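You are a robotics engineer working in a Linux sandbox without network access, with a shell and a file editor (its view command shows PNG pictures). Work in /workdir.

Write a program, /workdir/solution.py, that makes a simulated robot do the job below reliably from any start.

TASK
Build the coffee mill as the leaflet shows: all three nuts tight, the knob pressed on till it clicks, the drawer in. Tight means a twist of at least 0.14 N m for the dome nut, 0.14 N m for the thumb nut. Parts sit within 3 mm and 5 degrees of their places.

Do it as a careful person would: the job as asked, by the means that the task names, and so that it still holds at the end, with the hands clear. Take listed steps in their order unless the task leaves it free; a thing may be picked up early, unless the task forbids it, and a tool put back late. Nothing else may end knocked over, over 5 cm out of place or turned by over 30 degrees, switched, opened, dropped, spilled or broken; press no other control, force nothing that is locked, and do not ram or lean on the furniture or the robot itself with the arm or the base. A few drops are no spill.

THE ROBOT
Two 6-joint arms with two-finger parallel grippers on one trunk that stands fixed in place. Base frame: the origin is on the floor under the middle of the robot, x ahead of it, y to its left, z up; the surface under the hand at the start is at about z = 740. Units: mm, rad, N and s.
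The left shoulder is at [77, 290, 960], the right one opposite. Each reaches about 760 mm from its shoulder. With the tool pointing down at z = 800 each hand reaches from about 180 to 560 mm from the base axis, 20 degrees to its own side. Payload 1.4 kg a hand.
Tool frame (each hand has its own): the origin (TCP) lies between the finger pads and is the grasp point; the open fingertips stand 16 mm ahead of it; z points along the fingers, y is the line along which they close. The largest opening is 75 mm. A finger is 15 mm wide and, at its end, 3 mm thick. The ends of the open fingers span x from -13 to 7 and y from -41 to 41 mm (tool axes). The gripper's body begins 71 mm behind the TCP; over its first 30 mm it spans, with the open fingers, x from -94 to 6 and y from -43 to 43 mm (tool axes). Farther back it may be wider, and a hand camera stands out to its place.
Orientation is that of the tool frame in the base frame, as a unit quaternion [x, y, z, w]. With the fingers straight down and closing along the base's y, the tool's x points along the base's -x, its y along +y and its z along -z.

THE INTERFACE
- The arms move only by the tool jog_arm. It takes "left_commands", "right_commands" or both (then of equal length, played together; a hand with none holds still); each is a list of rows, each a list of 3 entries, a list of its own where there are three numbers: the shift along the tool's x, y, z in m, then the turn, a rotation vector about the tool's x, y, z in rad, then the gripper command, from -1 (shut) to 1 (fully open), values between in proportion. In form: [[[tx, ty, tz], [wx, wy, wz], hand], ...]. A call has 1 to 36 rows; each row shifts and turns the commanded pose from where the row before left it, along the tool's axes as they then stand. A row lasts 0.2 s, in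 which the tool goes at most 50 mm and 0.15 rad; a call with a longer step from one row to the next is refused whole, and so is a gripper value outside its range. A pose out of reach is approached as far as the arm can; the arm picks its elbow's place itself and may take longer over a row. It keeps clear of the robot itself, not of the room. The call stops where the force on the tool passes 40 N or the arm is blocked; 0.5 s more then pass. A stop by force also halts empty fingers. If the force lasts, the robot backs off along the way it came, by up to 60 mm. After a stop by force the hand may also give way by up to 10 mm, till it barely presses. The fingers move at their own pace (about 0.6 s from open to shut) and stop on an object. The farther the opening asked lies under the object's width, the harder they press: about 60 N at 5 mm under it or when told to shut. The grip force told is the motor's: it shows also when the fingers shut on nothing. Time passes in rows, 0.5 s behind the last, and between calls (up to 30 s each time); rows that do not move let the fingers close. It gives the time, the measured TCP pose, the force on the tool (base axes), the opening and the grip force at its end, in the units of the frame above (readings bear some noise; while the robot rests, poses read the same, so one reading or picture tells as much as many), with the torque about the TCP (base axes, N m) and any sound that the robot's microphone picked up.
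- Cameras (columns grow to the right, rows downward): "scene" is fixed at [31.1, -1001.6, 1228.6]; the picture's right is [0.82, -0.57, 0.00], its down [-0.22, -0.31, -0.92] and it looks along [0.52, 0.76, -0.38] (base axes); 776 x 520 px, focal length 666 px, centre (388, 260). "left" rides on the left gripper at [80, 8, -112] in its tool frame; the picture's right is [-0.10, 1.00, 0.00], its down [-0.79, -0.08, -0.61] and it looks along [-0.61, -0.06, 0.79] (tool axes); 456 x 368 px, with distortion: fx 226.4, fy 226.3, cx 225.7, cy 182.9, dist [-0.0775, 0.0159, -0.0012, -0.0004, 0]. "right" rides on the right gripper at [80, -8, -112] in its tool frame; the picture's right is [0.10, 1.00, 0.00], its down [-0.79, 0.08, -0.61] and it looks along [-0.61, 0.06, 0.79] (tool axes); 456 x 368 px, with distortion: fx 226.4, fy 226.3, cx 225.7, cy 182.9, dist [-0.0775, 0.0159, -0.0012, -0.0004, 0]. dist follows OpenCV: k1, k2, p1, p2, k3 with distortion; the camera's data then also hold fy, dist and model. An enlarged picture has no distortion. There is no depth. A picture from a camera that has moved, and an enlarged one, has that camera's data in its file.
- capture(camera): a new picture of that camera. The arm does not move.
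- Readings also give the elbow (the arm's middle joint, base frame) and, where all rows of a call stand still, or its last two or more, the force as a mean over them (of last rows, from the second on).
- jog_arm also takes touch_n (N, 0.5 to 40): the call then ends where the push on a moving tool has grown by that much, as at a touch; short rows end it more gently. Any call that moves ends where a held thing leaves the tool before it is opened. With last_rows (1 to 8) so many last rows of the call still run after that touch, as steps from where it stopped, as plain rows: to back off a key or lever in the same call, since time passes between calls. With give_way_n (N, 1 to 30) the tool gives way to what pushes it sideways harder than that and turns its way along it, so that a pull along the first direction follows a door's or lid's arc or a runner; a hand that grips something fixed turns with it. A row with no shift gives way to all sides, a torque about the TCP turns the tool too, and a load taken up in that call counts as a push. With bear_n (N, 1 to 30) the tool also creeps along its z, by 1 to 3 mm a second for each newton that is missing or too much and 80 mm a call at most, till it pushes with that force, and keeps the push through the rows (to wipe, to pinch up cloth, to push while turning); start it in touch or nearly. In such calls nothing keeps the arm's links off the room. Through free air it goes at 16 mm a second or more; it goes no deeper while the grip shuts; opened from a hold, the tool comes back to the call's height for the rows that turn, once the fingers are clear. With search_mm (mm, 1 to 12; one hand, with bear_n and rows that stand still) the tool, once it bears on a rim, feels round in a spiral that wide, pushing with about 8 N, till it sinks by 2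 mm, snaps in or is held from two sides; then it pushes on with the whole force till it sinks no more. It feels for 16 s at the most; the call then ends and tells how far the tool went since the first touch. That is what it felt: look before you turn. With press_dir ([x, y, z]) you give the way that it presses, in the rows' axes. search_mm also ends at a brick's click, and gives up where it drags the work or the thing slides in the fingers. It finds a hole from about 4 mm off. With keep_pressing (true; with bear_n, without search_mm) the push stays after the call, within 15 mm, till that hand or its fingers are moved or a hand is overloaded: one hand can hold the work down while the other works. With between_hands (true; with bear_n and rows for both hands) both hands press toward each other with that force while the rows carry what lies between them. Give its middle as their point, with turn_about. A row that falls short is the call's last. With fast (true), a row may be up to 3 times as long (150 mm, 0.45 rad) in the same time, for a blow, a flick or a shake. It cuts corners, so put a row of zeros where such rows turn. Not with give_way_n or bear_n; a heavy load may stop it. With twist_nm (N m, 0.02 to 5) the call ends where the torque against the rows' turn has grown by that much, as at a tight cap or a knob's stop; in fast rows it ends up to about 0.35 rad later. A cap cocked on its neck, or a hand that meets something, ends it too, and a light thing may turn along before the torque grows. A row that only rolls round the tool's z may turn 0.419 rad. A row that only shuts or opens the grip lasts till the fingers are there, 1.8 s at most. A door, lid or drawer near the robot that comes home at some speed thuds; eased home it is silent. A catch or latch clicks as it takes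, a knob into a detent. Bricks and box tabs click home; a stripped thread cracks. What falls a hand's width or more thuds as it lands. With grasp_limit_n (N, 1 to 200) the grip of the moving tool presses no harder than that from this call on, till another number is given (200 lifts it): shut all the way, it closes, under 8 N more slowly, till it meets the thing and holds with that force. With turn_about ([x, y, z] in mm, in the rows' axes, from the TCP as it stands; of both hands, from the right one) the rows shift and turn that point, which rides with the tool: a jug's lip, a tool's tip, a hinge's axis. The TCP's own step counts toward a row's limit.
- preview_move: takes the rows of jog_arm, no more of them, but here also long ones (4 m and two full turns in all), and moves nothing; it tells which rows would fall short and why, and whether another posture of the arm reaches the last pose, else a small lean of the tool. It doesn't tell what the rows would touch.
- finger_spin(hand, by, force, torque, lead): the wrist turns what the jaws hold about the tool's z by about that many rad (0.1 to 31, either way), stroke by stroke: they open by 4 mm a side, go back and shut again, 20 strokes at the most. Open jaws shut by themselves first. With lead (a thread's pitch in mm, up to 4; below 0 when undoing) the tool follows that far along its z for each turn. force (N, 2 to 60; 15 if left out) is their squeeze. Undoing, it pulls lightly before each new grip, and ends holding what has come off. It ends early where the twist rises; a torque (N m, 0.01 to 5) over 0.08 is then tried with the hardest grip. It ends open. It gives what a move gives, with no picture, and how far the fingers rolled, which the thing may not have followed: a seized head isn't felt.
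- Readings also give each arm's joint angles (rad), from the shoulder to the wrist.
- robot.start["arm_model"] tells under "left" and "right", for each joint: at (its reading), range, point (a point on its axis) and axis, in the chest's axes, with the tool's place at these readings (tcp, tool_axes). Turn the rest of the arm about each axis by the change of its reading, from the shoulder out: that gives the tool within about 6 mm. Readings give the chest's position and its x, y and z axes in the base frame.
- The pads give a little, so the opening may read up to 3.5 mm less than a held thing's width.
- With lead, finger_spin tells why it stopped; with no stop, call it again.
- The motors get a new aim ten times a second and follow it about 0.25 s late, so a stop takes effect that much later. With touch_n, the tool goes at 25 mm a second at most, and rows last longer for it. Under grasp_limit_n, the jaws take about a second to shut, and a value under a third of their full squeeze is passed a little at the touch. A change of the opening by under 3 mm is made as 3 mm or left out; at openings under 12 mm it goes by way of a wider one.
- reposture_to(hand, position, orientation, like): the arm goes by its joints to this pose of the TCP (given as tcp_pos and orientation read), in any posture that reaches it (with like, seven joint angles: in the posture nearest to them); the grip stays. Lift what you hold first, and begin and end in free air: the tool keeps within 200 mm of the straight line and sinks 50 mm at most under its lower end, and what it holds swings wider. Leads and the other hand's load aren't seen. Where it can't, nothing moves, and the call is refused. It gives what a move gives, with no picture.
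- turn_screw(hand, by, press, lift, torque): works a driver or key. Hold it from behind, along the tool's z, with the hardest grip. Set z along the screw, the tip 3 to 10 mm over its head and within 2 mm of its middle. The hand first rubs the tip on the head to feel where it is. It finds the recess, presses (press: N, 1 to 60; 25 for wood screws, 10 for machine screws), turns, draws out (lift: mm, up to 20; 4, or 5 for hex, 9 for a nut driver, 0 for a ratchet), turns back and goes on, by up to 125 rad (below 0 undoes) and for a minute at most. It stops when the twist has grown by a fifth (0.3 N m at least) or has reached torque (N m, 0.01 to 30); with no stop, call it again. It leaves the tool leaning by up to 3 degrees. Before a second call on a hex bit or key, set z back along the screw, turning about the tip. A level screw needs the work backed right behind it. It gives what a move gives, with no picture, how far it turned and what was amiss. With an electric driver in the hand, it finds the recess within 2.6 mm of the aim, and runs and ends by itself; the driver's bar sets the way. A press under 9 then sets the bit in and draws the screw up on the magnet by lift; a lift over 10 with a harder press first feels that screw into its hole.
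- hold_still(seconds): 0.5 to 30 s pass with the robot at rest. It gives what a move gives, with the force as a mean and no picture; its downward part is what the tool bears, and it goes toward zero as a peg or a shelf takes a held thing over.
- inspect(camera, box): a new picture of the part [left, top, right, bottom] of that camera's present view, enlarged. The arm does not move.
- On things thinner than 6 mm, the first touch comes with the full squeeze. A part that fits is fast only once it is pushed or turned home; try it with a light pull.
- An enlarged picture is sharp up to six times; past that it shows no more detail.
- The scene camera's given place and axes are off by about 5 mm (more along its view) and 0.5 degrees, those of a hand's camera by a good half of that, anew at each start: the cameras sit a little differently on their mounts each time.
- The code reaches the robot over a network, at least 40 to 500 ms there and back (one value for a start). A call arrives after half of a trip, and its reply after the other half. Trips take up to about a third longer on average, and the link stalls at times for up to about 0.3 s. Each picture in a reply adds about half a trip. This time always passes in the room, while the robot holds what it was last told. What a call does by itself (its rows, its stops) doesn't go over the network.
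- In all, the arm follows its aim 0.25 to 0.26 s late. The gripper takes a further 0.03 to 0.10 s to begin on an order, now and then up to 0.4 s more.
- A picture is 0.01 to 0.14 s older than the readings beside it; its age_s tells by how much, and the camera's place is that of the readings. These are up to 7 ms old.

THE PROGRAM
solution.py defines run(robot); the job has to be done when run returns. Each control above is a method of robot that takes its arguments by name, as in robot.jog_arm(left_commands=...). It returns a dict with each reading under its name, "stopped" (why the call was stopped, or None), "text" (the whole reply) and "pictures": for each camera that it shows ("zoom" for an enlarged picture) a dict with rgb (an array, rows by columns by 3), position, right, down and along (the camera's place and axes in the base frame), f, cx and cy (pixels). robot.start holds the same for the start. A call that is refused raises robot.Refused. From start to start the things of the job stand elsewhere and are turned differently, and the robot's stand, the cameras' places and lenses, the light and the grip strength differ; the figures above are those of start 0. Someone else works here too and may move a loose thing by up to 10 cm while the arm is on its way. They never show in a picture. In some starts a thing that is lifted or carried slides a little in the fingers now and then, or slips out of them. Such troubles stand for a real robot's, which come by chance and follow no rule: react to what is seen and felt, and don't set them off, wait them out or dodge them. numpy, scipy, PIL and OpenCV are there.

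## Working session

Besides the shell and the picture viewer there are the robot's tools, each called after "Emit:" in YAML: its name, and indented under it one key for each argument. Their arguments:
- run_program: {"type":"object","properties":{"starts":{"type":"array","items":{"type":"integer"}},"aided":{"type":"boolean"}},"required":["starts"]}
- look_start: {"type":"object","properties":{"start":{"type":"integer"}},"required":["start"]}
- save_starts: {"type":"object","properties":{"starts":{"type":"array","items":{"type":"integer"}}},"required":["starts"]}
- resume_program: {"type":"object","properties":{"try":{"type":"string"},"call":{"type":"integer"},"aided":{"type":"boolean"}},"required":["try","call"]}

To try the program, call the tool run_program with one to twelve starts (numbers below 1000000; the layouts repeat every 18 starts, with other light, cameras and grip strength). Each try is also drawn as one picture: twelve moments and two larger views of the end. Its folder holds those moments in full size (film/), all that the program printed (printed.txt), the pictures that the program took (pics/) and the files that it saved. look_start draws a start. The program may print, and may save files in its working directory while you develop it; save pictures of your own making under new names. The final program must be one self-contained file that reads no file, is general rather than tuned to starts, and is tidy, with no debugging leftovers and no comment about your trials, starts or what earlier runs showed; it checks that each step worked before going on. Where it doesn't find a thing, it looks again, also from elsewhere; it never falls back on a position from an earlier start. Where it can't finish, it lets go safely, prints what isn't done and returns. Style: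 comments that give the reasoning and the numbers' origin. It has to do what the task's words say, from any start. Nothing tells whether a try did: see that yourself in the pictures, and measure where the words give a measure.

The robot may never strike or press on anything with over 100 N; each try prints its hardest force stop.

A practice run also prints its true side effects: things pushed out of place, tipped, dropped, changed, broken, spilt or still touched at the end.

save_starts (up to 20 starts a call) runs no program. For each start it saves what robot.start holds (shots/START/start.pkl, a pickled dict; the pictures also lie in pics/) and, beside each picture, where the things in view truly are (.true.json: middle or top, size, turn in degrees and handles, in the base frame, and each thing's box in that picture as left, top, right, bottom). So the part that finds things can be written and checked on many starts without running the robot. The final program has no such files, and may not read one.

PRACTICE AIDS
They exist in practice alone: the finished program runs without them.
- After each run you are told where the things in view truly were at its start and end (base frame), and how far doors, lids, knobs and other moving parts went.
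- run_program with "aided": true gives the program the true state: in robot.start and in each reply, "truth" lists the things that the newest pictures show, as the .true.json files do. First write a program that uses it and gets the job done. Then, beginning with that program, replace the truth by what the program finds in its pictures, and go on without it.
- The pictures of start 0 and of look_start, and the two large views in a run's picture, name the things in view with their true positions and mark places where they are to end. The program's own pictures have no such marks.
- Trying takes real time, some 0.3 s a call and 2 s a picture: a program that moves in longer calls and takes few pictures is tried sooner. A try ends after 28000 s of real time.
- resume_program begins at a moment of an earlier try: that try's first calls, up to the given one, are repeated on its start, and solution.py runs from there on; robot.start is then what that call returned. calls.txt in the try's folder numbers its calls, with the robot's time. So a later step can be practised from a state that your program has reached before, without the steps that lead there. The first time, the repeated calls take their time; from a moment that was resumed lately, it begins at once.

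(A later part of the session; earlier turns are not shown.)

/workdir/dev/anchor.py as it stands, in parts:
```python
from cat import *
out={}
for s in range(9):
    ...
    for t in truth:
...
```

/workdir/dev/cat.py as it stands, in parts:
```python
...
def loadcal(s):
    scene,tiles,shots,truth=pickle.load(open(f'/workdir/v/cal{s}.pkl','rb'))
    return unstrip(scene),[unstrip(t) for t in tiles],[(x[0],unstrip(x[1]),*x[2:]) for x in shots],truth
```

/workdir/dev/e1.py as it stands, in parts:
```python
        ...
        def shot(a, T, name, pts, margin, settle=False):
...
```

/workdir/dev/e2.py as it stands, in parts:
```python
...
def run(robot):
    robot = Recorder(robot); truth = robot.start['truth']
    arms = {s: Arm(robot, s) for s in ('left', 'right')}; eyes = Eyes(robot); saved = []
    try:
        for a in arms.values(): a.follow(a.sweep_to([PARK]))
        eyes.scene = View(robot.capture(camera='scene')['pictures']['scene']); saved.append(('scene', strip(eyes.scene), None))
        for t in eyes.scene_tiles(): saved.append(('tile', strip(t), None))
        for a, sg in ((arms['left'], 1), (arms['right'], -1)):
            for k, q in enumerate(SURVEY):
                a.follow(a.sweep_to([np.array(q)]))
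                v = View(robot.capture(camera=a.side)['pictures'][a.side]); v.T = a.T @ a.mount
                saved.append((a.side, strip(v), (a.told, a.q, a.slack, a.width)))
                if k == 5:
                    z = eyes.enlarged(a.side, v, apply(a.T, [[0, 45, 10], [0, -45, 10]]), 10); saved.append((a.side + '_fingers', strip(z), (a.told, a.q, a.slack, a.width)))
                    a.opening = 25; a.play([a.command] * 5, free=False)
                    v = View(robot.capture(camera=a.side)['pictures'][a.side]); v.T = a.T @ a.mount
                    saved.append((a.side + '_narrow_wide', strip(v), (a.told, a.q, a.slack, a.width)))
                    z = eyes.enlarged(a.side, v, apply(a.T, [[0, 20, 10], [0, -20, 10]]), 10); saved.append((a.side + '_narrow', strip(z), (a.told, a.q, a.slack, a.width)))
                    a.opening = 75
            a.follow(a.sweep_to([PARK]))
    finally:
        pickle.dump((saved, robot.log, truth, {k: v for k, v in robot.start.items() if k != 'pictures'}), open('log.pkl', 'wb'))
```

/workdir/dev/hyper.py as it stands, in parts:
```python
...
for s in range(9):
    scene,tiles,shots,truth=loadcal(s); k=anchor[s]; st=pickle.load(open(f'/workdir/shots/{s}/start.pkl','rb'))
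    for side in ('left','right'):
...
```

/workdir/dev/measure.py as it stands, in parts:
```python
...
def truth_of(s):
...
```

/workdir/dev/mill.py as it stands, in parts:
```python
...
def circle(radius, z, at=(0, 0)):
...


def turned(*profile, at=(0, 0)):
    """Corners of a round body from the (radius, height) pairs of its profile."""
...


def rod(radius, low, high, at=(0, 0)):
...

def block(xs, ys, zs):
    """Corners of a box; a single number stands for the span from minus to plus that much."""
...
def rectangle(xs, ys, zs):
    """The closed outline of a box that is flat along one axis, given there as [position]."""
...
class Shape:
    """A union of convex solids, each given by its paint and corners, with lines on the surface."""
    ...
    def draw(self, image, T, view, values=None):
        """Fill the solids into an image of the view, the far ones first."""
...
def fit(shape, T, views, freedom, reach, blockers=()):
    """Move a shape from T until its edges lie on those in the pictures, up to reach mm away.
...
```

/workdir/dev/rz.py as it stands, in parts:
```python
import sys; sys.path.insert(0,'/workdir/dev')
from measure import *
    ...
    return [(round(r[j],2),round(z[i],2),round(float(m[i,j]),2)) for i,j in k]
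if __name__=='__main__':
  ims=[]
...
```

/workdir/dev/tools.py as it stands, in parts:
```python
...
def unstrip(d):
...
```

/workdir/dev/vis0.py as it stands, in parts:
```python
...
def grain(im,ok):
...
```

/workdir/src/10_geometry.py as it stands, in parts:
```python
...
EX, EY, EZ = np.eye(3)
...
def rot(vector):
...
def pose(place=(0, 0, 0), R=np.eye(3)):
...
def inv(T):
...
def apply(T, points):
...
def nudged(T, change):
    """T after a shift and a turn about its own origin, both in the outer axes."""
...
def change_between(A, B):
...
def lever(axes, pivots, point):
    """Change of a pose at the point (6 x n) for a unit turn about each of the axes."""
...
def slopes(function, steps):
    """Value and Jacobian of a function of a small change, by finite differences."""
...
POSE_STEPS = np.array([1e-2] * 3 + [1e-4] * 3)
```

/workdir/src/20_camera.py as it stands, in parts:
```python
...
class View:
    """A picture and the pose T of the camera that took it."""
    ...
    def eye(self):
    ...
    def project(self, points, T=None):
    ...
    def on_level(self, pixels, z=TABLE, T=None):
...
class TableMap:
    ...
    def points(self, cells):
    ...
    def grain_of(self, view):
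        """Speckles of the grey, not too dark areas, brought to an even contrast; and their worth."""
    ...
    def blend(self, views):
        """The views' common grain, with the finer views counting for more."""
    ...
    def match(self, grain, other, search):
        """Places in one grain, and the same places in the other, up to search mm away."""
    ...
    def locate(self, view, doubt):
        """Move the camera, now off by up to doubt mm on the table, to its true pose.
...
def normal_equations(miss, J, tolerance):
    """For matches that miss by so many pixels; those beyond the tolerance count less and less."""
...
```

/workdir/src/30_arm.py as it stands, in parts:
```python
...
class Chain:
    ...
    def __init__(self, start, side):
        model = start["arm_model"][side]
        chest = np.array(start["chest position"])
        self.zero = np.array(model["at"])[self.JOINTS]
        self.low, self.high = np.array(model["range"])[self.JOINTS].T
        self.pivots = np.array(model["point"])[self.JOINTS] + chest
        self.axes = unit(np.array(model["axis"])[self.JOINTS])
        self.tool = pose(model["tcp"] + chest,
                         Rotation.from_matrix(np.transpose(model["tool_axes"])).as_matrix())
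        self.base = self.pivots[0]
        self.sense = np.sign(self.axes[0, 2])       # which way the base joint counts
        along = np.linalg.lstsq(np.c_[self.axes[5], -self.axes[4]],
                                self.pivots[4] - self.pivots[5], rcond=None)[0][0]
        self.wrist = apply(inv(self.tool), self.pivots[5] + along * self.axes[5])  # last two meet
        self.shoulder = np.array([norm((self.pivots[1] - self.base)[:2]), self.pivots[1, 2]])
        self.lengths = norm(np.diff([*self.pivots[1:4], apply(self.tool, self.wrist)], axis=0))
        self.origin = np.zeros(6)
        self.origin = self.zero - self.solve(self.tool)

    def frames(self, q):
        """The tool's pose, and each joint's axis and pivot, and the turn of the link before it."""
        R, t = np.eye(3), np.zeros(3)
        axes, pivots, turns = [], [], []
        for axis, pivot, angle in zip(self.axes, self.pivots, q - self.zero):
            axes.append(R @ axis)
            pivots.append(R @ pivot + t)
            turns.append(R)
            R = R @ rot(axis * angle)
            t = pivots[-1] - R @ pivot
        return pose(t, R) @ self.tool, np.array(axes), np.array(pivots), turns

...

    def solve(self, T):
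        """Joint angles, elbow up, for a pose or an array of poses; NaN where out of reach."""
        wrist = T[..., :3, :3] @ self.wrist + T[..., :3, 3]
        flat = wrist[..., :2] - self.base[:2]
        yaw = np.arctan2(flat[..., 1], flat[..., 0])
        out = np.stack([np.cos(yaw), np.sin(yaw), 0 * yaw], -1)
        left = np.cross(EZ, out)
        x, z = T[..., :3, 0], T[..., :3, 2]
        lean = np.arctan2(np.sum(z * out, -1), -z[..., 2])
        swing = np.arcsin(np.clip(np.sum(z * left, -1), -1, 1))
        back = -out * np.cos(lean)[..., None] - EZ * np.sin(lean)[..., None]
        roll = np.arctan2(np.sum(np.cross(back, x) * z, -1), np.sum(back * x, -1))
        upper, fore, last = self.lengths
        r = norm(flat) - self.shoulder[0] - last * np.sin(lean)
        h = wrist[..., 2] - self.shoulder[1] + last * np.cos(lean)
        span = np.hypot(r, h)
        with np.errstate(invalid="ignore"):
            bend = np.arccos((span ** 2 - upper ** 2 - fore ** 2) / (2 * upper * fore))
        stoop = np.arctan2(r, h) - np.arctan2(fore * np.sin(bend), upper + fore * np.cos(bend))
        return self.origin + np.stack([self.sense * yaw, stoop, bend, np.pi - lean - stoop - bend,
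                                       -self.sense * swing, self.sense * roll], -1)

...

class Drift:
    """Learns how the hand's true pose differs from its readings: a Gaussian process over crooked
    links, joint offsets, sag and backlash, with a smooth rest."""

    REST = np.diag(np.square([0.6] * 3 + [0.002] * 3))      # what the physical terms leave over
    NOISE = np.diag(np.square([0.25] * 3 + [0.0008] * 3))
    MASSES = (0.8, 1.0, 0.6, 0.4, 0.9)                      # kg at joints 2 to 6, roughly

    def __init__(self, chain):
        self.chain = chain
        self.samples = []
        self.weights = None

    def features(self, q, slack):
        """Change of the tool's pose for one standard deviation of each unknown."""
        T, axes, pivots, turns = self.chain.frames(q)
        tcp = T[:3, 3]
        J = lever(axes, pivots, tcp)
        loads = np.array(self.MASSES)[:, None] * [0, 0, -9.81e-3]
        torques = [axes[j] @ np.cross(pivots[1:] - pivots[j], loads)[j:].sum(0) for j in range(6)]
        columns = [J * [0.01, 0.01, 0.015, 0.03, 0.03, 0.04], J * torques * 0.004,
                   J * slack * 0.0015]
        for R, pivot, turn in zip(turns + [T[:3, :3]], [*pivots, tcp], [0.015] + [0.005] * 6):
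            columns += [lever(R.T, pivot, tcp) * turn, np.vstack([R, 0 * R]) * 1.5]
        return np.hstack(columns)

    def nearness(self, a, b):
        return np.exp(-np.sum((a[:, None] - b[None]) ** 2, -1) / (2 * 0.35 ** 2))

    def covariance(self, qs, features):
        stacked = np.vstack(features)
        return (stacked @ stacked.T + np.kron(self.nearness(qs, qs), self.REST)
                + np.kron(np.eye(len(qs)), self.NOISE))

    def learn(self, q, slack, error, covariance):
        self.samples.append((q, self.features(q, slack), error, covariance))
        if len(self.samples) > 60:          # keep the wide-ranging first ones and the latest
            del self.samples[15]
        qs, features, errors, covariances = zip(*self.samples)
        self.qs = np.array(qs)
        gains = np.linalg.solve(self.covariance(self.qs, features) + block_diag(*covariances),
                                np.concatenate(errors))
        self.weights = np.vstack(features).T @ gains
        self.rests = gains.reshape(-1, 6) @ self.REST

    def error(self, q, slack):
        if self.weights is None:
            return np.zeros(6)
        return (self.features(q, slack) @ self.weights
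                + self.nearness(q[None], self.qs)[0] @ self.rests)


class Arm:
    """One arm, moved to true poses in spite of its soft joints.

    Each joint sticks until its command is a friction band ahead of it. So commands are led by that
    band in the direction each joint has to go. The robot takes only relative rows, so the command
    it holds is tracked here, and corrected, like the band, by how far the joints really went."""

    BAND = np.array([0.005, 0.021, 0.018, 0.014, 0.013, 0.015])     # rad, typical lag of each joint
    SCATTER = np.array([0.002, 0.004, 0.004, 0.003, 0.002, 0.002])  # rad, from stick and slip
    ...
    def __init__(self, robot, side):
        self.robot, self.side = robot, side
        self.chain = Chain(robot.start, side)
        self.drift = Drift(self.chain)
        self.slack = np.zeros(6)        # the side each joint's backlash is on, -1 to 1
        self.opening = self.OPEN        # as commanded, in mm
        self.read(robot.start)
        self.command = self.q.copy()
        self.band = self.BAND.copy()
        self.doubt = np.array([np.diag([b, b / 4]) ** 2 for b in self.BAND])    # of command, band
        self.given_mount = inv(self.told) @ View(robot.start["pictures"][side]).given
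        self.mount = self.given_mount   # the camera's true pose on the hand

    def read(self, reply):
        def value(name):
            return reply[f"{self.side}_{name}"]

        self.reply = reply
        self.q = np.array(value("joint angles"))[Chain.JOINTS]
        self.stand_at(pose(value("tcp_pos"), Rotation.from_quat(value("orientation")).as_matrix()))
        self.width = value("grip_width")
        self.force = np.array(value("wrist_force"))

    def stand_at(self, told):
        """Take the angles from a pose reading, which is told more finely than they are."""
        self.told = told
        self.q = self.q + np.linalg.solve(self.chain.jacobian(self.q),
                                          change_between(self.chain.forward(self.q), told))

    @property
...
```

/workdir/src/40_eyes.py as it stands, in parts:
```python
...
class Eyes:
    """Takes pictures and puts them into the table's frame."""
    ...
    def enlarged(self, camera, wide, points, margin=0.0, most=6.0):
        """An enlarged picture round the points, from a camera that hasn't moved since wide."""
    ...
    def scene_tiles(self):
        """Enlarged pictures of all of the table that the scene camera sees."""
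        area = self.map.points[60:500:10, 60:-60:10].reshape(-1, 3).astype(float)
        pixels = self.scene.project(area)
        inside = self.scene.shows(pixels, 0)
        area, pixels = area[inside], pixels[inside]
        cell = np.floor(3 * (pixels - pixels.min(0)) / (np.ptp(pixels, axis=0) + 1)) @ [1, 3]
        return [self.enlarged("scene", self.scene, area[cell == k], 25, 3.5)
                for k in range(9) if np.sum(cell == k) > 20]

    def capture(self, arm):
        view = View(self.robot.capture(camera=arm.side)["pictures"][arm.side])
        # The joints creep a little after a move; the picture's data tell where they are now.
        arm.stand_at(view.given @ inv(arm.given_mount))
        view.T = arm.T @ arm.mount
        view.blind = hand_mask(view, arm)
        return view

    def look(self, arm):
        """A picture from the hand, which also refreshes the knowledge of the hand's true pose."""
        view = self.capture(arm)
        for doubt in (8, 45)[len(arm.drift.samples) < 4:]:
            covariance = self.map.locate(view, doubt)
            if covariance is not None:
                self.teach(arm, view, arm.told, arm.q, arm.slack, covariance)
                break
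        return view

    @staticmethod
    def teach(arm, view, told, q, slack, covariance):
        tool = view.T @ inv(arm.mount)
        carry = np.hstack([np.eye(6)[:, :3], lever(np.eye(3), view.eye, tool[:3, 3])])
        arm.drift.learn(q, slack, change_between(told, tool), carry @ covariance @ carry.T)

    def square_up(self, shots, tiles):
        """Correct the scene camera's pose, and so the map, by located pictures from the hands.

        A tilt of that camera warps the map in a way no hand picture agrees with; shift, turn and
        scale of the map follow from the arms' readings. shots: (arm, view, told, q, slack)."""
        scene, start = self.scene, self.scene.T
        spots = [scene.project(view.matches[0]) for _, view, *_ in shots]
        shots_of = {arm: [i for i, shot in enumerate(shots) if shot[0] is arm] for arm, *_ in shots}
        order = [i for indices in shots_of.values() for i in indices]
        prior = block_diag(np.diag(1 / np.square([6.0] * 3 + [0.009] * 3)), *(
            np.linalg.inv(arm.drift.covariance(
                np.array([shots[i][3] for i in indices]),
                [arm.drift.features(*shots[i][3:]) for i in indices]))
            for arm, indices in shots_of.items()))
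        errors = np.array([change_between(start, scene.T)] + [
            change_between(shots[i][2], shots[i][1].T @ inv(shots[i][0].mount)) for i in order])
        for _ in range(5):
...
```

```bash
cd /workdir
python3 - <<'E'
s=open('src/30_arm.py').read()
a=s.index("    def frames(self, q):"); b=s.index("    def solve(self, T):")
s=s[:a]+'''    def links(self, q):
        """How the base and each link have moved (7 poses), for one set of angles or an array."""
        angles = (q - self.zero)[..., None, None]
        steps = (np.eye(4) + np.sin(angles) * self.twists
                 + (1 - np.cos(angles)) * (self.twists @ self.twists))
        links = [np.broadcast_to(np.eye(4), steps[..., 0, :, :].shape)]
        for j in range(6):
            links.append(links[-1] @ steps[..., j, :, :])
        return np.stack(links, -3)

    def frames(self, q):
        """The tool's pose, and each joint's axis and pivot."""
        links = self.links(q)
        R, t = links[..., :6, :3, :3], links[..., :6, :3, 3]
        return (links[..., 6, :, :] @ self.tool, np.einsum("...ij,...j->...i", R, self.axes),
                np.einsum("...ij,...j->...i", R, self.pivots) + t)

    def forward(self, q):
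        return self.links(q)[..., 6, :, :] @ self.tool

    def jacobian(self, q):
        T, axes, pivots = self.frames(q)
        return lever(axes, pivots, T[:3, 3])

'''+s[b:]
s=s.replace('''        self.base = self.pivots[0]
''','''        self.twists = np.zeros((6, 4, 4))
        self.twists[:, :3, :3] = np.cross(np.eye(3), self.axes[:, None])
        self.twists[:, :3, 3] = np.cross(self.pivots, self.axes)
        self.base = self.pivots[0]
''')
a=s.index("class Drift:"); b=s.index("class Arm:")
s=s[:a]+'''class Drift:
    """Learns how the hand's true pose differs from its readings: a Gaussian process over joint
    offsets, sag, backlash and a crooked base, with a smooth rest. The sizes of these terms were
    measured with the hand cameras."""

    OFFSETS = np.array([0.003, 0.01, 0.003, 0.04, 0.03, 0.04])      # rad
    SAG = np.array([0, 0.0016, 0, 0.025, 0.026, 0])                 # rad per N m of a 1 kg hand
    BACKLASH = np.array([0.0023, 0.0008, 0, 0.0002, 0.0003, 0.0012])
    REST = np.diag(np.square([0.35] * 3 + [0.001] * 3))
    NOISE = np.diag(np.square([0.2] * 3 + [0.0007] * 3))

    def __init__(self, chain):
        self.chain = chain
        self.samples = []
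        self.weights = None

    def features(self, q, slack):
        """The usual error of the tool's pose, and its change for one sigma of each unknown."""
        T, axes, pivots = self.chain.frames(q)
        tcp = T[:3, 3]
        J = lever(axes, pivots, tcp)
        torques = np.sum(axes * np.cross(apply(T, (-40, 0, -120)) - pivots, -9.81e-3 * EZ), -1)
        usual = torques * self.SAG - slack * self.BACKLASH
        return J @ usual, np.hstack([
            J * self.OFFSETS, J * torques * self.SAG / 3, J * slack * (self.BACKLASH / 4 + 0.0003),
            np.eye(6)[:, :3] * [10, 2.5, 2.5], lever(np.eye(3), pivots[0], tcp) * [0.004, 0.017, 0.008],
            lever(T[:3, :3].T, tcp, tcp) * 0.004, np.vstack([T[:3, :3], np.zeros((3, 3))]) * 0.4])

    def nearness(self, a, b):
        return np.exp(-np.sum((a[:, None] - b[None]) ** 2, -1) / (2 * 0.35 ** 2))

    def covariance(self, qs, features):
        stacked = np.vstack(features)
        return (stacked @ stacked.T + np.kron(self.nearness(qs, qs), self.REST)
                + np.kron(np.eye(len(qs)), self.NOISE))

    def learn(self, q, slack, error, covariance):
        usual, features = self.features(q, slack)
        self.samples.append((q, features, error - usual, covariance))
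        if len(self.samples) > 50:          # keep the wide-ranging first ones and the latest
            del self.samples[12]
        qs, features, errors, covariances = zip(*self.samples)
        self.qs = np.array(qs)
        gains = np.linalg.solve(self.covariance(self.qs, features) + block_diag(*covariances),
                                np.concatenate(errors))
        self.weights = np.vstack(features).T @ gains
        self.rests = gains.reshape(-1, 6) @ self.REST

    def error(self, q, slack):
        usual, features = self.features(q, slack)
        if self.weights is None:
            return usual
        return usual + features @ self.weights + self.nearness(q[None], self.qs)[0] @ self.rests


'''+s[b:]
s=s.replace('''        self.given_mount = inv(self.told) @ View(robot.start["pictures"][side]).given
        self.mount = self.given_mount   # the camera's true pose on the hand
''','''        self.mount = inv(self.told) @ View(robot.start["pictures"][side]).given     # of the camera
        self.held = None                # the thing in the fingers
        self.hold = None                # its pose in the tool's frame
''')
s=s.replace('''        self.stand_at(pose(value("tcp_pos"), Rotation.from_quat(value("orientation")).as_matrix()))
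        self.width = value("grip_width")
        self.force = np.array(value("wrist_force"))

    def stand_at(self, told):
        """Take the angles from a pose reading, which is told more finely than they are."""
        self.told = told
        self.q = self.q + np.linalg.solve(self.chain.jacobian(self.q),
                                          change_between(self.chain.forward(self.q), told))
''','''        told = pose(value("tcp_pos"), Rotation.from_quat(value("orientation")).as_matrix())
        # Angles and pose are both rounded; their mean is a little better than either.
        self.q += np.linalg.solve(self.chain.jacobian(self.q),
                                  change_between(self.chain.forward(self.q), told)) / 2
        self.told = self.chain.forward(self.q)
        self.width = value("grip_width")
        self.force = np.array(value("wrist_force"))
''')
open('src/30_arm.py','w').write(s)
E
cat > src/26_parts.py <<'E'


# ---------------------------------------------------------------------------------------------
# The mill's parts and the gripper. All sizes were measured in enlarged pictures, in mm. A part's
# origin is at its foot and on its axis, and its z points up as in the finished mill.
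# ---------------------------------------------------------------------------------------------

TOP = 88.0                          # of the box; its drawer opens towards -y
STUDS = [(54.5, 54.5), (-54.5, -54.5)]
EARS = [(77, 0), (-77, 0)]          # the holes in the hopper's arms
PIN = (85, 0)                       # on the crank, for the knob
FORWARD = rot(EX * np.pi / 2).T     # lays a turned body along -y

SHAPES = {
    "box": Shape(("brown", block(75, 75, (4, 13))), ("brown", block(71, 71, (13, 78))),
                 ("brown", block(74, 74, (78, TOP))),
                 *[("steel", rod(3, TOP, 104, at)) for at in STUDS],
                 lines=[circle(20.3, TOP), rectangle(51, [-71], (13.1, 54.5))]),
    "spindle": Shape(("dark", rod(3, 0, 7.2)), ("dark", turned((14.7, 7.2), (7, 31.3))),
                     ("steel", rod(4.9, 31.3, 120.6)), ("steel", rod(4.3, 120.6, 128.5)),
                     ("steel", rod(2.8, 128.5, 134.5))),
    "ring burr": Shape(("dark", rod(19.2, 0, 20.8)), ("dark", rod(27, 20.8, 23.8)),
                       ("dark", turned((19.6, 23.8), (19.6, 31.5), (18.6, 33))),
                       lines=[circle(16, 33)]),
    "hopper": Shape(("red", rod(26, 4, 14)), ("red", turned((26, 14), (42.6, 36), (42.6, 44.6))),
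                    ("red", rod(10.1, 40, 63)), ("red", block(70, 10, (2, 7))),
                    *[("red", rod(11.8, 0, 7.3, at)) for at in EARS],
                    lines=[circle(39.6, 44.6), circle(5.5, 63),
                           *[circle(3.7, 7.3, at) for at in EARS]]),
    "thumb nut": Shape(("brass", rod(10.9, 0.8, 11)), lines=[circle(10.5, 12), circle(3.4, 12)]),
    "lid": Shape(("brass", rod(44.1, 0, 1.7)), ("brass", rod(15.5, 5.7, 16)),
                 lines=[circle(10.6, 16)]),
    "sleeve": Shape(("black", rod(8.9, 0, 12)), lines=[circle(5.8, 11.8)]),
    "setting ring": Shape(("steel", rod(17.2, 0.7, 7.3)), lines=[circle(16.6, 8), circle(5.65, 7.3)]),
    "crank": Shape(("black", block(10.9, 10.9, (0, 7.8))), ("black", block((10.9, 77), 6, (1, 7.2))),
                   ("black", rod(10.6, 0, 8.2, PIN)), ("steel", rod(2.9, 8.2, 24, PIN)),
                   lines=[rectangle(3.9, 3.9, [7.8])]),
    "dome nut": Shape(("steel", rod(10.9, 0.8, 9.6)), ("steel", turned((9, 11), (6.6, 16), (1, 18)))),
    "knob": Shape(("wood", rod(9.1, 0, 18)),
                  ("wood", turned((9.1, 18), (15, 23), (15, 33.5), (13, 36.5), (6.5, 39)))),
    "drawer": Shape(("wood", block(48, (0, 116), (0, 34))), ("brown", block(55.5, (-8, 0), (0, 41))),
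                    ("steel", rod(8.7, 18, 28.5, (0, 20)) @ FORWARD),
                    ("steel", rod(3.5, 8, 18, (0, 20)) @ FORWARD),
                    lines=[rectangle(44, (4, 112), [34])]),
    "stand": Shape(("wood", rod(28, 0, 12)), lines=[circle(4, 12)]),
}

TIP = 16.0                          # the fingertips stand so far ahead of the TCP


@lru_cache(maxsize=None)
def gripper(opening):
    """The hand in its tool frame. The fingers are triangles that widen away from the camera."""
    inner = opening / 2
    levels = [block((back, 6), (inner, inner + thick), [z]) for back, thick, z in
              [(-6, 3, TIP), (-31, 8, -12), (-58, 15, -33), (-96, 21, -47), (-96, 24, -71)]]
    fingers = [np.vstack(levels[k:k + 2]) * [1, side, 1] for k in range(4) for side in (1, -1)]
    return Shape(*[("black", corners) for corners in fingers + [
        block((-96, 7), 46, (-95, -60)), block((-78, -10), 34, (-210, -95))]])


def fingertips(opening):
    """The fingers' ends exactly as the hand camera sees them; only their outer edges count."""
    end = np.vstack([block(5.75, (0.05, 2.9), [15.5]), block((-27.5, 5.75), [0.05], [-12.5]),
                     [[5.75, 7.9, -12.5], [-27.5, 5.9, -12.5]]]) + [0, opening / 2, 0]
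    shape = Shape(("black", end), ("black", end * [1, -1, 1]))
    real = np.any(shape.ends[..., 2] > 0, 1)
    shape.ends, shape.sides, shape.sharp = shape.ends[real], shape.sides[real], ~real[real]
    return shape
E
sed -i '1s/^/from functools import lru_cache\nfrom itertools import combinations, product\n\n/' src/10_geometry.py
python3 - <<'E'
s=open('/workdir/src/40_eyes.py').read()
a=s.index("    def capture(self, arm):")
s=s[:a]+'''    def capture(self, arm):
        view = View(self.robot.capture(camera=arm.side)["pictures"][arm.side])
        self.place(view, arm, arm.T)
        return view

    @staticmethod
    def place(view, arm, tool):
        view.T = tool @ arm.mount
        covered = gripper(round(arm.width)).draw(np.zeros(view.blind.shape, np.uint8), tool, view)
        view.blind = cv2.dilate(covered, np.ones((3, 3), np.uint8)) > 0

    def look(self, arm):
        """A picture from the hand, which also refreshes the knowledge of the hand's true pose."""
        view = self.capture(arm)
        covariance = self.map.locate(view, 6)
        if covariance is not None:
            self.teach(arm, view, arm.q, arm.slack, covariance)
        return view

    @staticmethod
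    def teach(arm, view, q, slack, covariance):
        tool = view.T @ inv(arm.mount)
        carry = np.hstack([np.eye(6)[:, :3], lever(np.eye(3), view.eye, tool[:3, 3])])
        arm.drift.learn(q, slack, change_between(arm.chain.forward(q), tool),
                        carry @ covariance @ carry.T)

    def find_mount(self, arm):
        """Measure where the camera sits on the hand, by where it sees the open fingers."""
        wide = self.capture(arm)
        wide.T, wide.blind[:] = arm.mount, False
        view = self.enlarged(arm.side, wide, [[0, 45, 10], [0, -45, 10]], 10)
        T, borne = fit(fingertips(arm.width), np.eye(4), [view], 3 * np.eye(6)[:, :3], 9)
        if borne > 0.75:
            arm.mount = inv(T) @ arm.mount
        return borne > 0.75

    def calibrate(self, tiles, shots):
        """Find the true poses of the scene camera and of the shots (arm, view, angles, slack).

        Every two pictures must agree on the table's grain. That leaves the shift, turn and scale
        of the whole open, and these follow from the arms' readings."""
        views = [self.scene] + [view for _, view, _, _ in shots]
        mounts = [np.eye(4)] + [arm.mount for arm, *_ in shots]
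        guesses = [view.T @ inv(mount) for view, mount in zip(views, mounts)]
        doubts = [np.diag(np.square([6.0] * 3 + [0.009] * 3))]     # of the scene camera, as told
        for arm, group in groupby(shots, lambda shot: shot[0]):
            _, _, qs, slacks = zip(*group)
            doubts.append(arm.drift.covariance(
                np.array(qs), [arm.drift.features(*state)[1] for state in zip(qs, slacks)]))
        prior = np.linalg.inv(block_diag(*doubts))
        errors = np.zeros((len(views), 6))

        def camera(k, change=0):
            return nudged(guesses[k], errors[k] + change) @ mounts[k]

        for search in (60, 8):
            grains = [self.map.blend(tiles)] + [self.map.grain_of(view)[0] for view in views[1:]]
            pairs = []
            for i, j in combinations(range(len(views)), 2):
                in_j, in_i = self.map.match(grains[j], grains[i], search)
                if len(in_i) >= 8:
                    pairs.append((i, j, views[i].project(in_i), views[j].project(in_j)))
            for tolerance in np.geomspace(search, search / 14, 5):
                H, pull = prior.copy(), prior @ errors.ravel()
                for i, j, in_i, in_j in pairs:
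                    miss, J = slopes(lambda d: views[j].project(
                        views[i].on_level(in_i, T=camera(i, d[:6])), camera(j, d[6:])) - in_j,
                        np.tile(POSE_STEPS, 2))
                    index = np.r_[6 * i:6 * i + 6, 6 * j:6 * j + 6]
                    square, side = normal_equations(miss, J, tolerance)
                    H[np.ix_(index, index)] += square
                    pull[index] += side
                errors -= np.linalg.solve(H, pull).reshape(-1, 6)
            for k, view in enumerate(views):
                view.T = camera(k)
            for tile in tiles:
                tile.T = self.scene.T @ inv(self.scene.given) @ tile.given
        self.map.grain = self.map.blend(tiles + views[1:])
        for arm, view, q, slack in shots:
            covariance = self.map.locate(view, 4)
            if covariance is not None:
                self.teach(arm, view, q, slack, covariance)
'''
open('/workdir/src/40_eyes.py','w').write(s)
s=open('/workdir/src/10_geometry.py').read().replace('import combinations, product','import combinations, groupby, product'); open('/workdir/src/10_geometry.py','w').write(s)
s=open('/workdir/src/40_eyes.py').read()
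s=s.replace("area = self.map.points[60:500:10, 60:-60:10].reshape(-1, 3).astype(float)","area = self.map.coarse[12:100:2, 12:-12:2].reshape(-1, 3)")
open('/workdir/src/40_eyes.py','w').write(s)
E
cat > dev/cal.py <<'E'
import sys,time; sys.path.insert(0,'/workdir/dev')
from measure import *
class FakeRobot: pass
def load(s,run='008'):
    saved,log,truth,st=pickle.load(open(f'/workdir/runs/{run}_start{s}/log.pkl','rb'))
    r=FakeRobot(); r.start=pickle.load(open(f'/workdir/shots/{s}/start.pkl','rb'))
    arms={k:Arm(r,k) for k in ('left','right')}; eyes=Eyes(r); eyes.scene=unstrip(saved[0][1])
    for side,a in arms.items():
        n,d,x=[e for e in saved if e[0]==side+'_fingers'][0]; v=unstrip(d); v.T=a.mount
        T,sc=fit(fingertips(x[3]),np.eye(4),[v],np.diag([3,3,3,0,0,0.0]),9); a.mount=inv(T)@a.mount; assert sc>0.8,sc
    shots=[]
    for n,d,x in saved:
        if n in arms:
            v=unstrip(d); a=arms[n]; a.width=x[3]; a.q=x[1]; a.slack=x[2]; a.told=a.chain.forward(a.q); eyes.place(v,a,a.T); shots.append((a,v,x[1],x[2]))
    return eyes,[unstrip(d) for n,d,x in saved if n=='tile'],shots,truth_of(s)
if __name__=='__main__':
    for s in map(int,sys.argv[1:]):
        eyes,tiles,shots,truth=load(s); t0=time.time(); eyes.calibrate(tiles,shots)
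        print('start',s,'time',round(time.time()-t0,1),change_between(eyes.scene.given,eyes.scene.T)*[1,1,1,57,57,57],[len(a.drift.samples) for a in (shots[0][0],shots[-1][0])])
        for v in [eyes.scene]+tiles+[x[1] for x in shots]: v.cache={}
        pickle.dump((eyes.scene.__dict__,[t.__dict__ for t in tiles],[(x[0].side,x[1].__dict__,x[0].chain.forward(x[2]),*x[2:],x[0].mount) for x in shots],truth),open(f'/workdir/v/cal{s}.pkl','wb'))
E
python3 dev/build.py dev/rec.py dev/e2.py; export OMP_NUM_THREADS=1 OPENBLAS_NUM_THREADS=1; python3 dev/cal.py 0 1 2 3 4 > v/o1 2>&1 & python3 dev/cal.py 5 6 7 8 > v/o2 2>&1; wait; cat v/o1 v/o2; cd dev; python3 anchor.py
```

```text
start 0 time 16.4 [-0.62  6.04 -8.53 -0.   -0.09  0.55] [7, 7]
start 1 time 14.4 [-1.09  0.57 -4.24 -0.23  0.64  0.24] [7, 7]
start 2 time 18.7 [ 0.97 -2.88  0.17 -0.05  0.22  0.21] [7, 7]
start 3 time 15.3 [ 1.22  5.89 -0.24 -0.09  0.   -0.13] [7, 7]
start 4 time 15.8 [-1.2  -5.85 -3.06 -0.13 -0.62 -0.17] [7, 7]
start 5 time 15.3 [-3.61  7.66  5.   -0.22 -0.38  0.05] [7, 7]
start 6 time 14.2 [ 1.48 -1.57  1.79  0.09 -0.3   0.59] [7, 7]
start 7 time 16.0 [-1.32  5.46 -3.19  0.17 -0.11 -0.22] [7, 7]
start 8 time 14.4 [-2.23 -8.25 -0.18  0.57  0.2  -0.07] [7, 7]
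0 6 scale 1.0013 yaw 0.27 shift@450 (-5.6+3.4j) res [0.46 0.6  0.56 0.62 0.38 0.75] z [-1.02 -1.09 -0.69 -0.21  0.02 -0.64]
1 6 scale 1.0012 yaw 0.06 shift@450 (-1.5+1.9j) res [0.56 0.34 0.46 0.09 0.29 0.09] z [-0.96 -1.19  0.6  -0.6  -0.59 -0.67]
2 7 scale 1.0027 yaw -0.11 shift@450 (2.7-0.6j) res [0.77 0.55 1.39 0.54 0.48 0.52 0.33] z [-1.12 -1.31 -1.38 -0.85 -0.49 -0.29 -0.44]
3 7 scale 1.0013 yaw 0.11 shift@450 (-2.7-0.4j) res [0.29 0.42 0.29 0.36 0.42 0.45 0.24] z [-0.39 -0.48 -0.76 -0.79 -0.32 -0.39 -0.64]
4 5 scale 1.0018 yaw 0.04 shift@450 (-3.3+1.7j) res [0.52 1.17 0.66 0.55 0.57] z [-0.47 -1.13 -0.04 -0.9  -0.38]
5 7 scale 1.0023 yaw -0.36 shift@450 (-5.8-1.8j) res [0.65 0.29 0.42 0.17 0.48 0.28 0.29] z [-0.21 -0.66 -1.03 -0.72 -0.37 -0.92 -0.19]
6 6 scale 1.0012 yaw -0.18 shift@450 (2.3-1.6j) res [0.86 0.57 0.36 0.35 0.4  0.32] z [ 0.41 -0.49 -0.13  0.68 -0.43 -0.17]
7 6 scale 1.0046 yaw -0.11 shift@450 (1.1+2.2j) res [0.19 0.52 0.56 0.42 0.33 0.49] z [-1.24 -1.38  0.26 -0.28 -0.57 -0.18]
8 6 scale 0.9997 yaw -0.04 shift@450 (4.2-0.3j) res [0.53 0.76 0.26 0.91 0.34 0.93] z [-1.   -0.87 -0.21  0.23 -0.26 -0.12]
```

```bash
cd /workdir; ls -la . src dev v runs | head -120
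```

```text
.:
total 92
drwxr-xr-x  9 agent agent  4096 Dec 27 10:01 .
drwxr-xr-x 22 root  root   4096 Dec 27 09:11 ..
drwxr-xr-x  3 agent agent  4096 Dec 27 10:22 dev
drwxr-xr-x  2 agent agent  4096 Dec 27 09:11 pics
drwxr-xr-x 23 agent agent  4096 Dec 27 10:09 runs
drwxr-xr-x 20 agent agent  4096 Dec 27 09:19 shots
-rw-r--r--  1 agent agent 50000 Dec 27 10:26 solution.py
drwxr-xr-x  2 agent agent  4096 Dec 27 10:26 src
drwxr-xr-x  3 agent agent  4096 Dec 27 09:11 start0
drwxr-xr-x  2 agent agent  4096 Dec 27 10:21 v

dev:
total 136
drwxr-xr-x 3 agent agent  4096 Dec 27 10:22 .
drwxr-xr-x 9 agent agent  4096 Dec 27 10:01 ..
drwxr-xr-x 2 agent agent  4096 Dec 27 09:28 __pycache__
-rw-r--r-- 1 agent agent  1150 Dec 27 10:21 anchor.py
-rw-r--r-- 1 agent agent   334 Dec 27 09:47 build.py
-rw-r--r-- 1 agent agent  1506 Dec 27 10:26 cal.py
-rw-r--r-- 1 agent agent  2105 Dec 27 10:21 cat.py
-rw-r--r-- 1 agent agent  3848 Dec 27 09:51 e1.py
-rw-r--r-- 1 agent agent  1985 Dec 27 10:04 e2.py
-rw-r--r-- 1 agent agent   918 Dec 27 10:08 e3.py
-rw-r--r-- 1 agent agent  2964 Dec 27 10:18 fingers.py
-rw-r--r-- 1 agent agent  1034 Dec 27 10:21 hyper.py
-rw-r--r-- 1 agent agent  2517 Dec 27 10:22 hyper2.py
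-rw-r--r-- 1 agent agent  4100 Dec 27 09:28 lib0.py
-rw-r--r-- 1 agent agent  7867 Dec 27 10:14 measure.py
-rw-r--r-- 1 agent agent 46954 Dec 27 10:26 mill.py
-rw-r--r-- 1 agent agent   758 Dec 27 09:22 mont.py
-rw-r--r-- 1 agent agent  1057 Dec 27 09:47 rec.py
-rw-r--r-- 1 agent agent  1690 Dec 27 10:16 rz.py
-rw-r--r-- 1 agent agent  2481 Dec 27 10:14 tools.py
-rw-r--r-- 1 agent agent  3030 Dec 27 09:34 vis0.py

runs:
total 92
drwxr-xr-x 23 agent agent 4096 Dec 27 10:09 .
drwxr-xr-x  9 agent agent 4096 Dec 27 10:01 ..
drwxr-xr-x  4 agent agent 4096 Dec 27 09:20 002_start0
drwxr-xr-x  4 agent agent 4096 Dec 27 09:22 003_start12
drwxr-xr-x  4 agent agent 4096 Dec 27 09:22 003_start16
drwxr-xr-x  4 agent agent 4096 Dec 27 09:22 003_start7
drwxr-xr-x  4 agent agent 4096 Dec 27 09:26 004_start0
drwxr-xr-x  4 agent agent 4096 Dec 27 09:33 005_start16
drwxr-xr-x  4 agent agent 4096 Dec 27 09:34 005_start2
drwxr-xr-x  4 agent agent 4096 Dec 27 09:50 006_start16
drwxr-xr-x  4 agent agent 4096 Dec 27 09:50 006_start4
drwxr-xr-x  4 agent agent 4096 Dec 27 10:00 007_start16
drwxr-xr-x  4 agent agent 4096 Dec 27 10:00 007_start4
drwxr-xr-x  4 agent agent 4096 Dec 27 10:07 008_start0
drwxr-xr-x  4 agent agent 4096 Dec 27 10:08 008_start1
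drwxr-xr-x  4 agent agent 4096 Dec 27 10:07 008_start2
drwxr-xr-x  4 agent agent 4096 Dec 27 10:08 008_start3
drwxr-xr-x  4 agent agent 4096 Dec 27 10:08 008_start4
drwxr-xr-x  4 agent agent 4096 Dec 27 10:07 008_start5
drwxr-xr-x  4 agent agent 4096 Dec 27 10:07 008_start6
drwxr-xr-x  4 agent agent 4096 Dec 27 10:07 008_start7
drwxr-xr-x  4 agent agent 4096 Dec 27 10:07 008_start8
drwxr-xr-x  4 agent agent 4096 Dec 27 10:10 009_start0

src:
total 64
drwxr-xr-x 2 agent agent  4096 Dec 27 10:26 .
drwxr-xr-x 9 agent agent  4096 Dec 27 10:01 ..
-rw-r--r-- 1 agent agent  2970 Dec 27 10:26 10_geometry.py
-rw-r--r-- 1 agent agent  9550 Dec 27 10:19 20_camera.py
-rw-r--r-- 1 agent agent  8086 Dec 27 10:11 25_shapes.py
-rw-r--r-- 1 agent agent  4277 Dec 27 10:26 26_parts.py
-rw-r--r-- 1 agent agent 15816 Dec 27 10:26 30_arm.py
-rw-r--r-- 1 agent agent  6255 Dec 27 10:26 40_eyes.py

v:
total 1409988
drwxr-xr-x 2 agent agent      4096 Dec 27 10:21 .
drwxr-xr-x 9 agent agent      4096 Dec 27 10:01 ..
-rw-r--r-- 1 agent agent   1675598 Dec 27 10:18 a.png
-rw-r--r-- 1 agent agent       699 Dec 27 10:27 anchor.pkl
-rw-r--r-- 1 agent agent   1522824 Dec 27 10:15 b.png
-rw-r--r-- 1 agent agent   2446695 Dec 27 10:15 c.png
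-rw-r--r-- 1 agent agent  23945550 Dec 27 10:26 cal0.pkl
-rw-r--r-- 1 agent agent  23945624 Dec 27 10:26 cal1.pkl
-rw-r--r-- 1 agent agent  25560283 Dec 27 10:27 cal2.pkl
-rw-r--r-- 1 agent agent  23945568 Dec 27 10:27 cal3.pkl
-rw-r--r-- 1 agent agent  23945600 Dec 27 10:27 cal4.pkl
-rw-r--r-- 1 agent agent  23945536 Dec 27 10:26 cal5.pkl
-rw-r--r-- 1 agent agent  23945361 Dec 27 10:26 cal6.pkl
-rw-r--r-- 1 agent agent  23945586 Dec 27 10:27 cal7.pkl
-rw-r--r-- 1 agent agent  23945602 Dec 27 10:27 cal8.pkl
-rw-r--r-- 1 agent agent     40216 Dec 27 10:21 hyper.pkl
-rw-r--r-- 1 agent agent  43425423 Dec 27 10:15 m_box.pkl
-rw-r--r-- 1 agent agent 119190255 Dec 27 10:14 m_burr.pkl
-rw-r--r-- 1 agent agent 102861331 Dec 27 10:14 m_crank.pkl
-rw-r--r-- 1 agent agent 119190229 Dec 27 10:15 m_dome.pkl
-rw-r--r-- 1 agent agent  77005747 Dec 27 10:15 m_drawer.pkl
-rw-r--r-- 1 agent agent  38662014 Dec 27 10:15 m_hopper.pkl
-rw-r--r-- 1 agent agent  70765400 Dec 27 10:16 m_knob.pkl
-rw-r--r-- 1 agent agent 102861215 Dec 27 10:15 m_lid.pkl
-rw-r--r-- 1 agent agent 119190181 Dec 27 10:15 m_ring.pkl
-rw-r--r-- 1 agent agent 119190133 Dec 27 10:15 m_sleeve.pkl
-rw-r--r-- 1 agent agent  77005720 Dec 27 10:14 m_spindle.pkl
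-rw-r--r-- 1 agent agent 231575207 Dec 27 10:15 m_thumb.pkl
-rw-r--r-- 1 agent agent       315 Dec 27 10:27 o1
-rw-r--r-- 1 agent agent       252 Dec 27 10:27 o2
```

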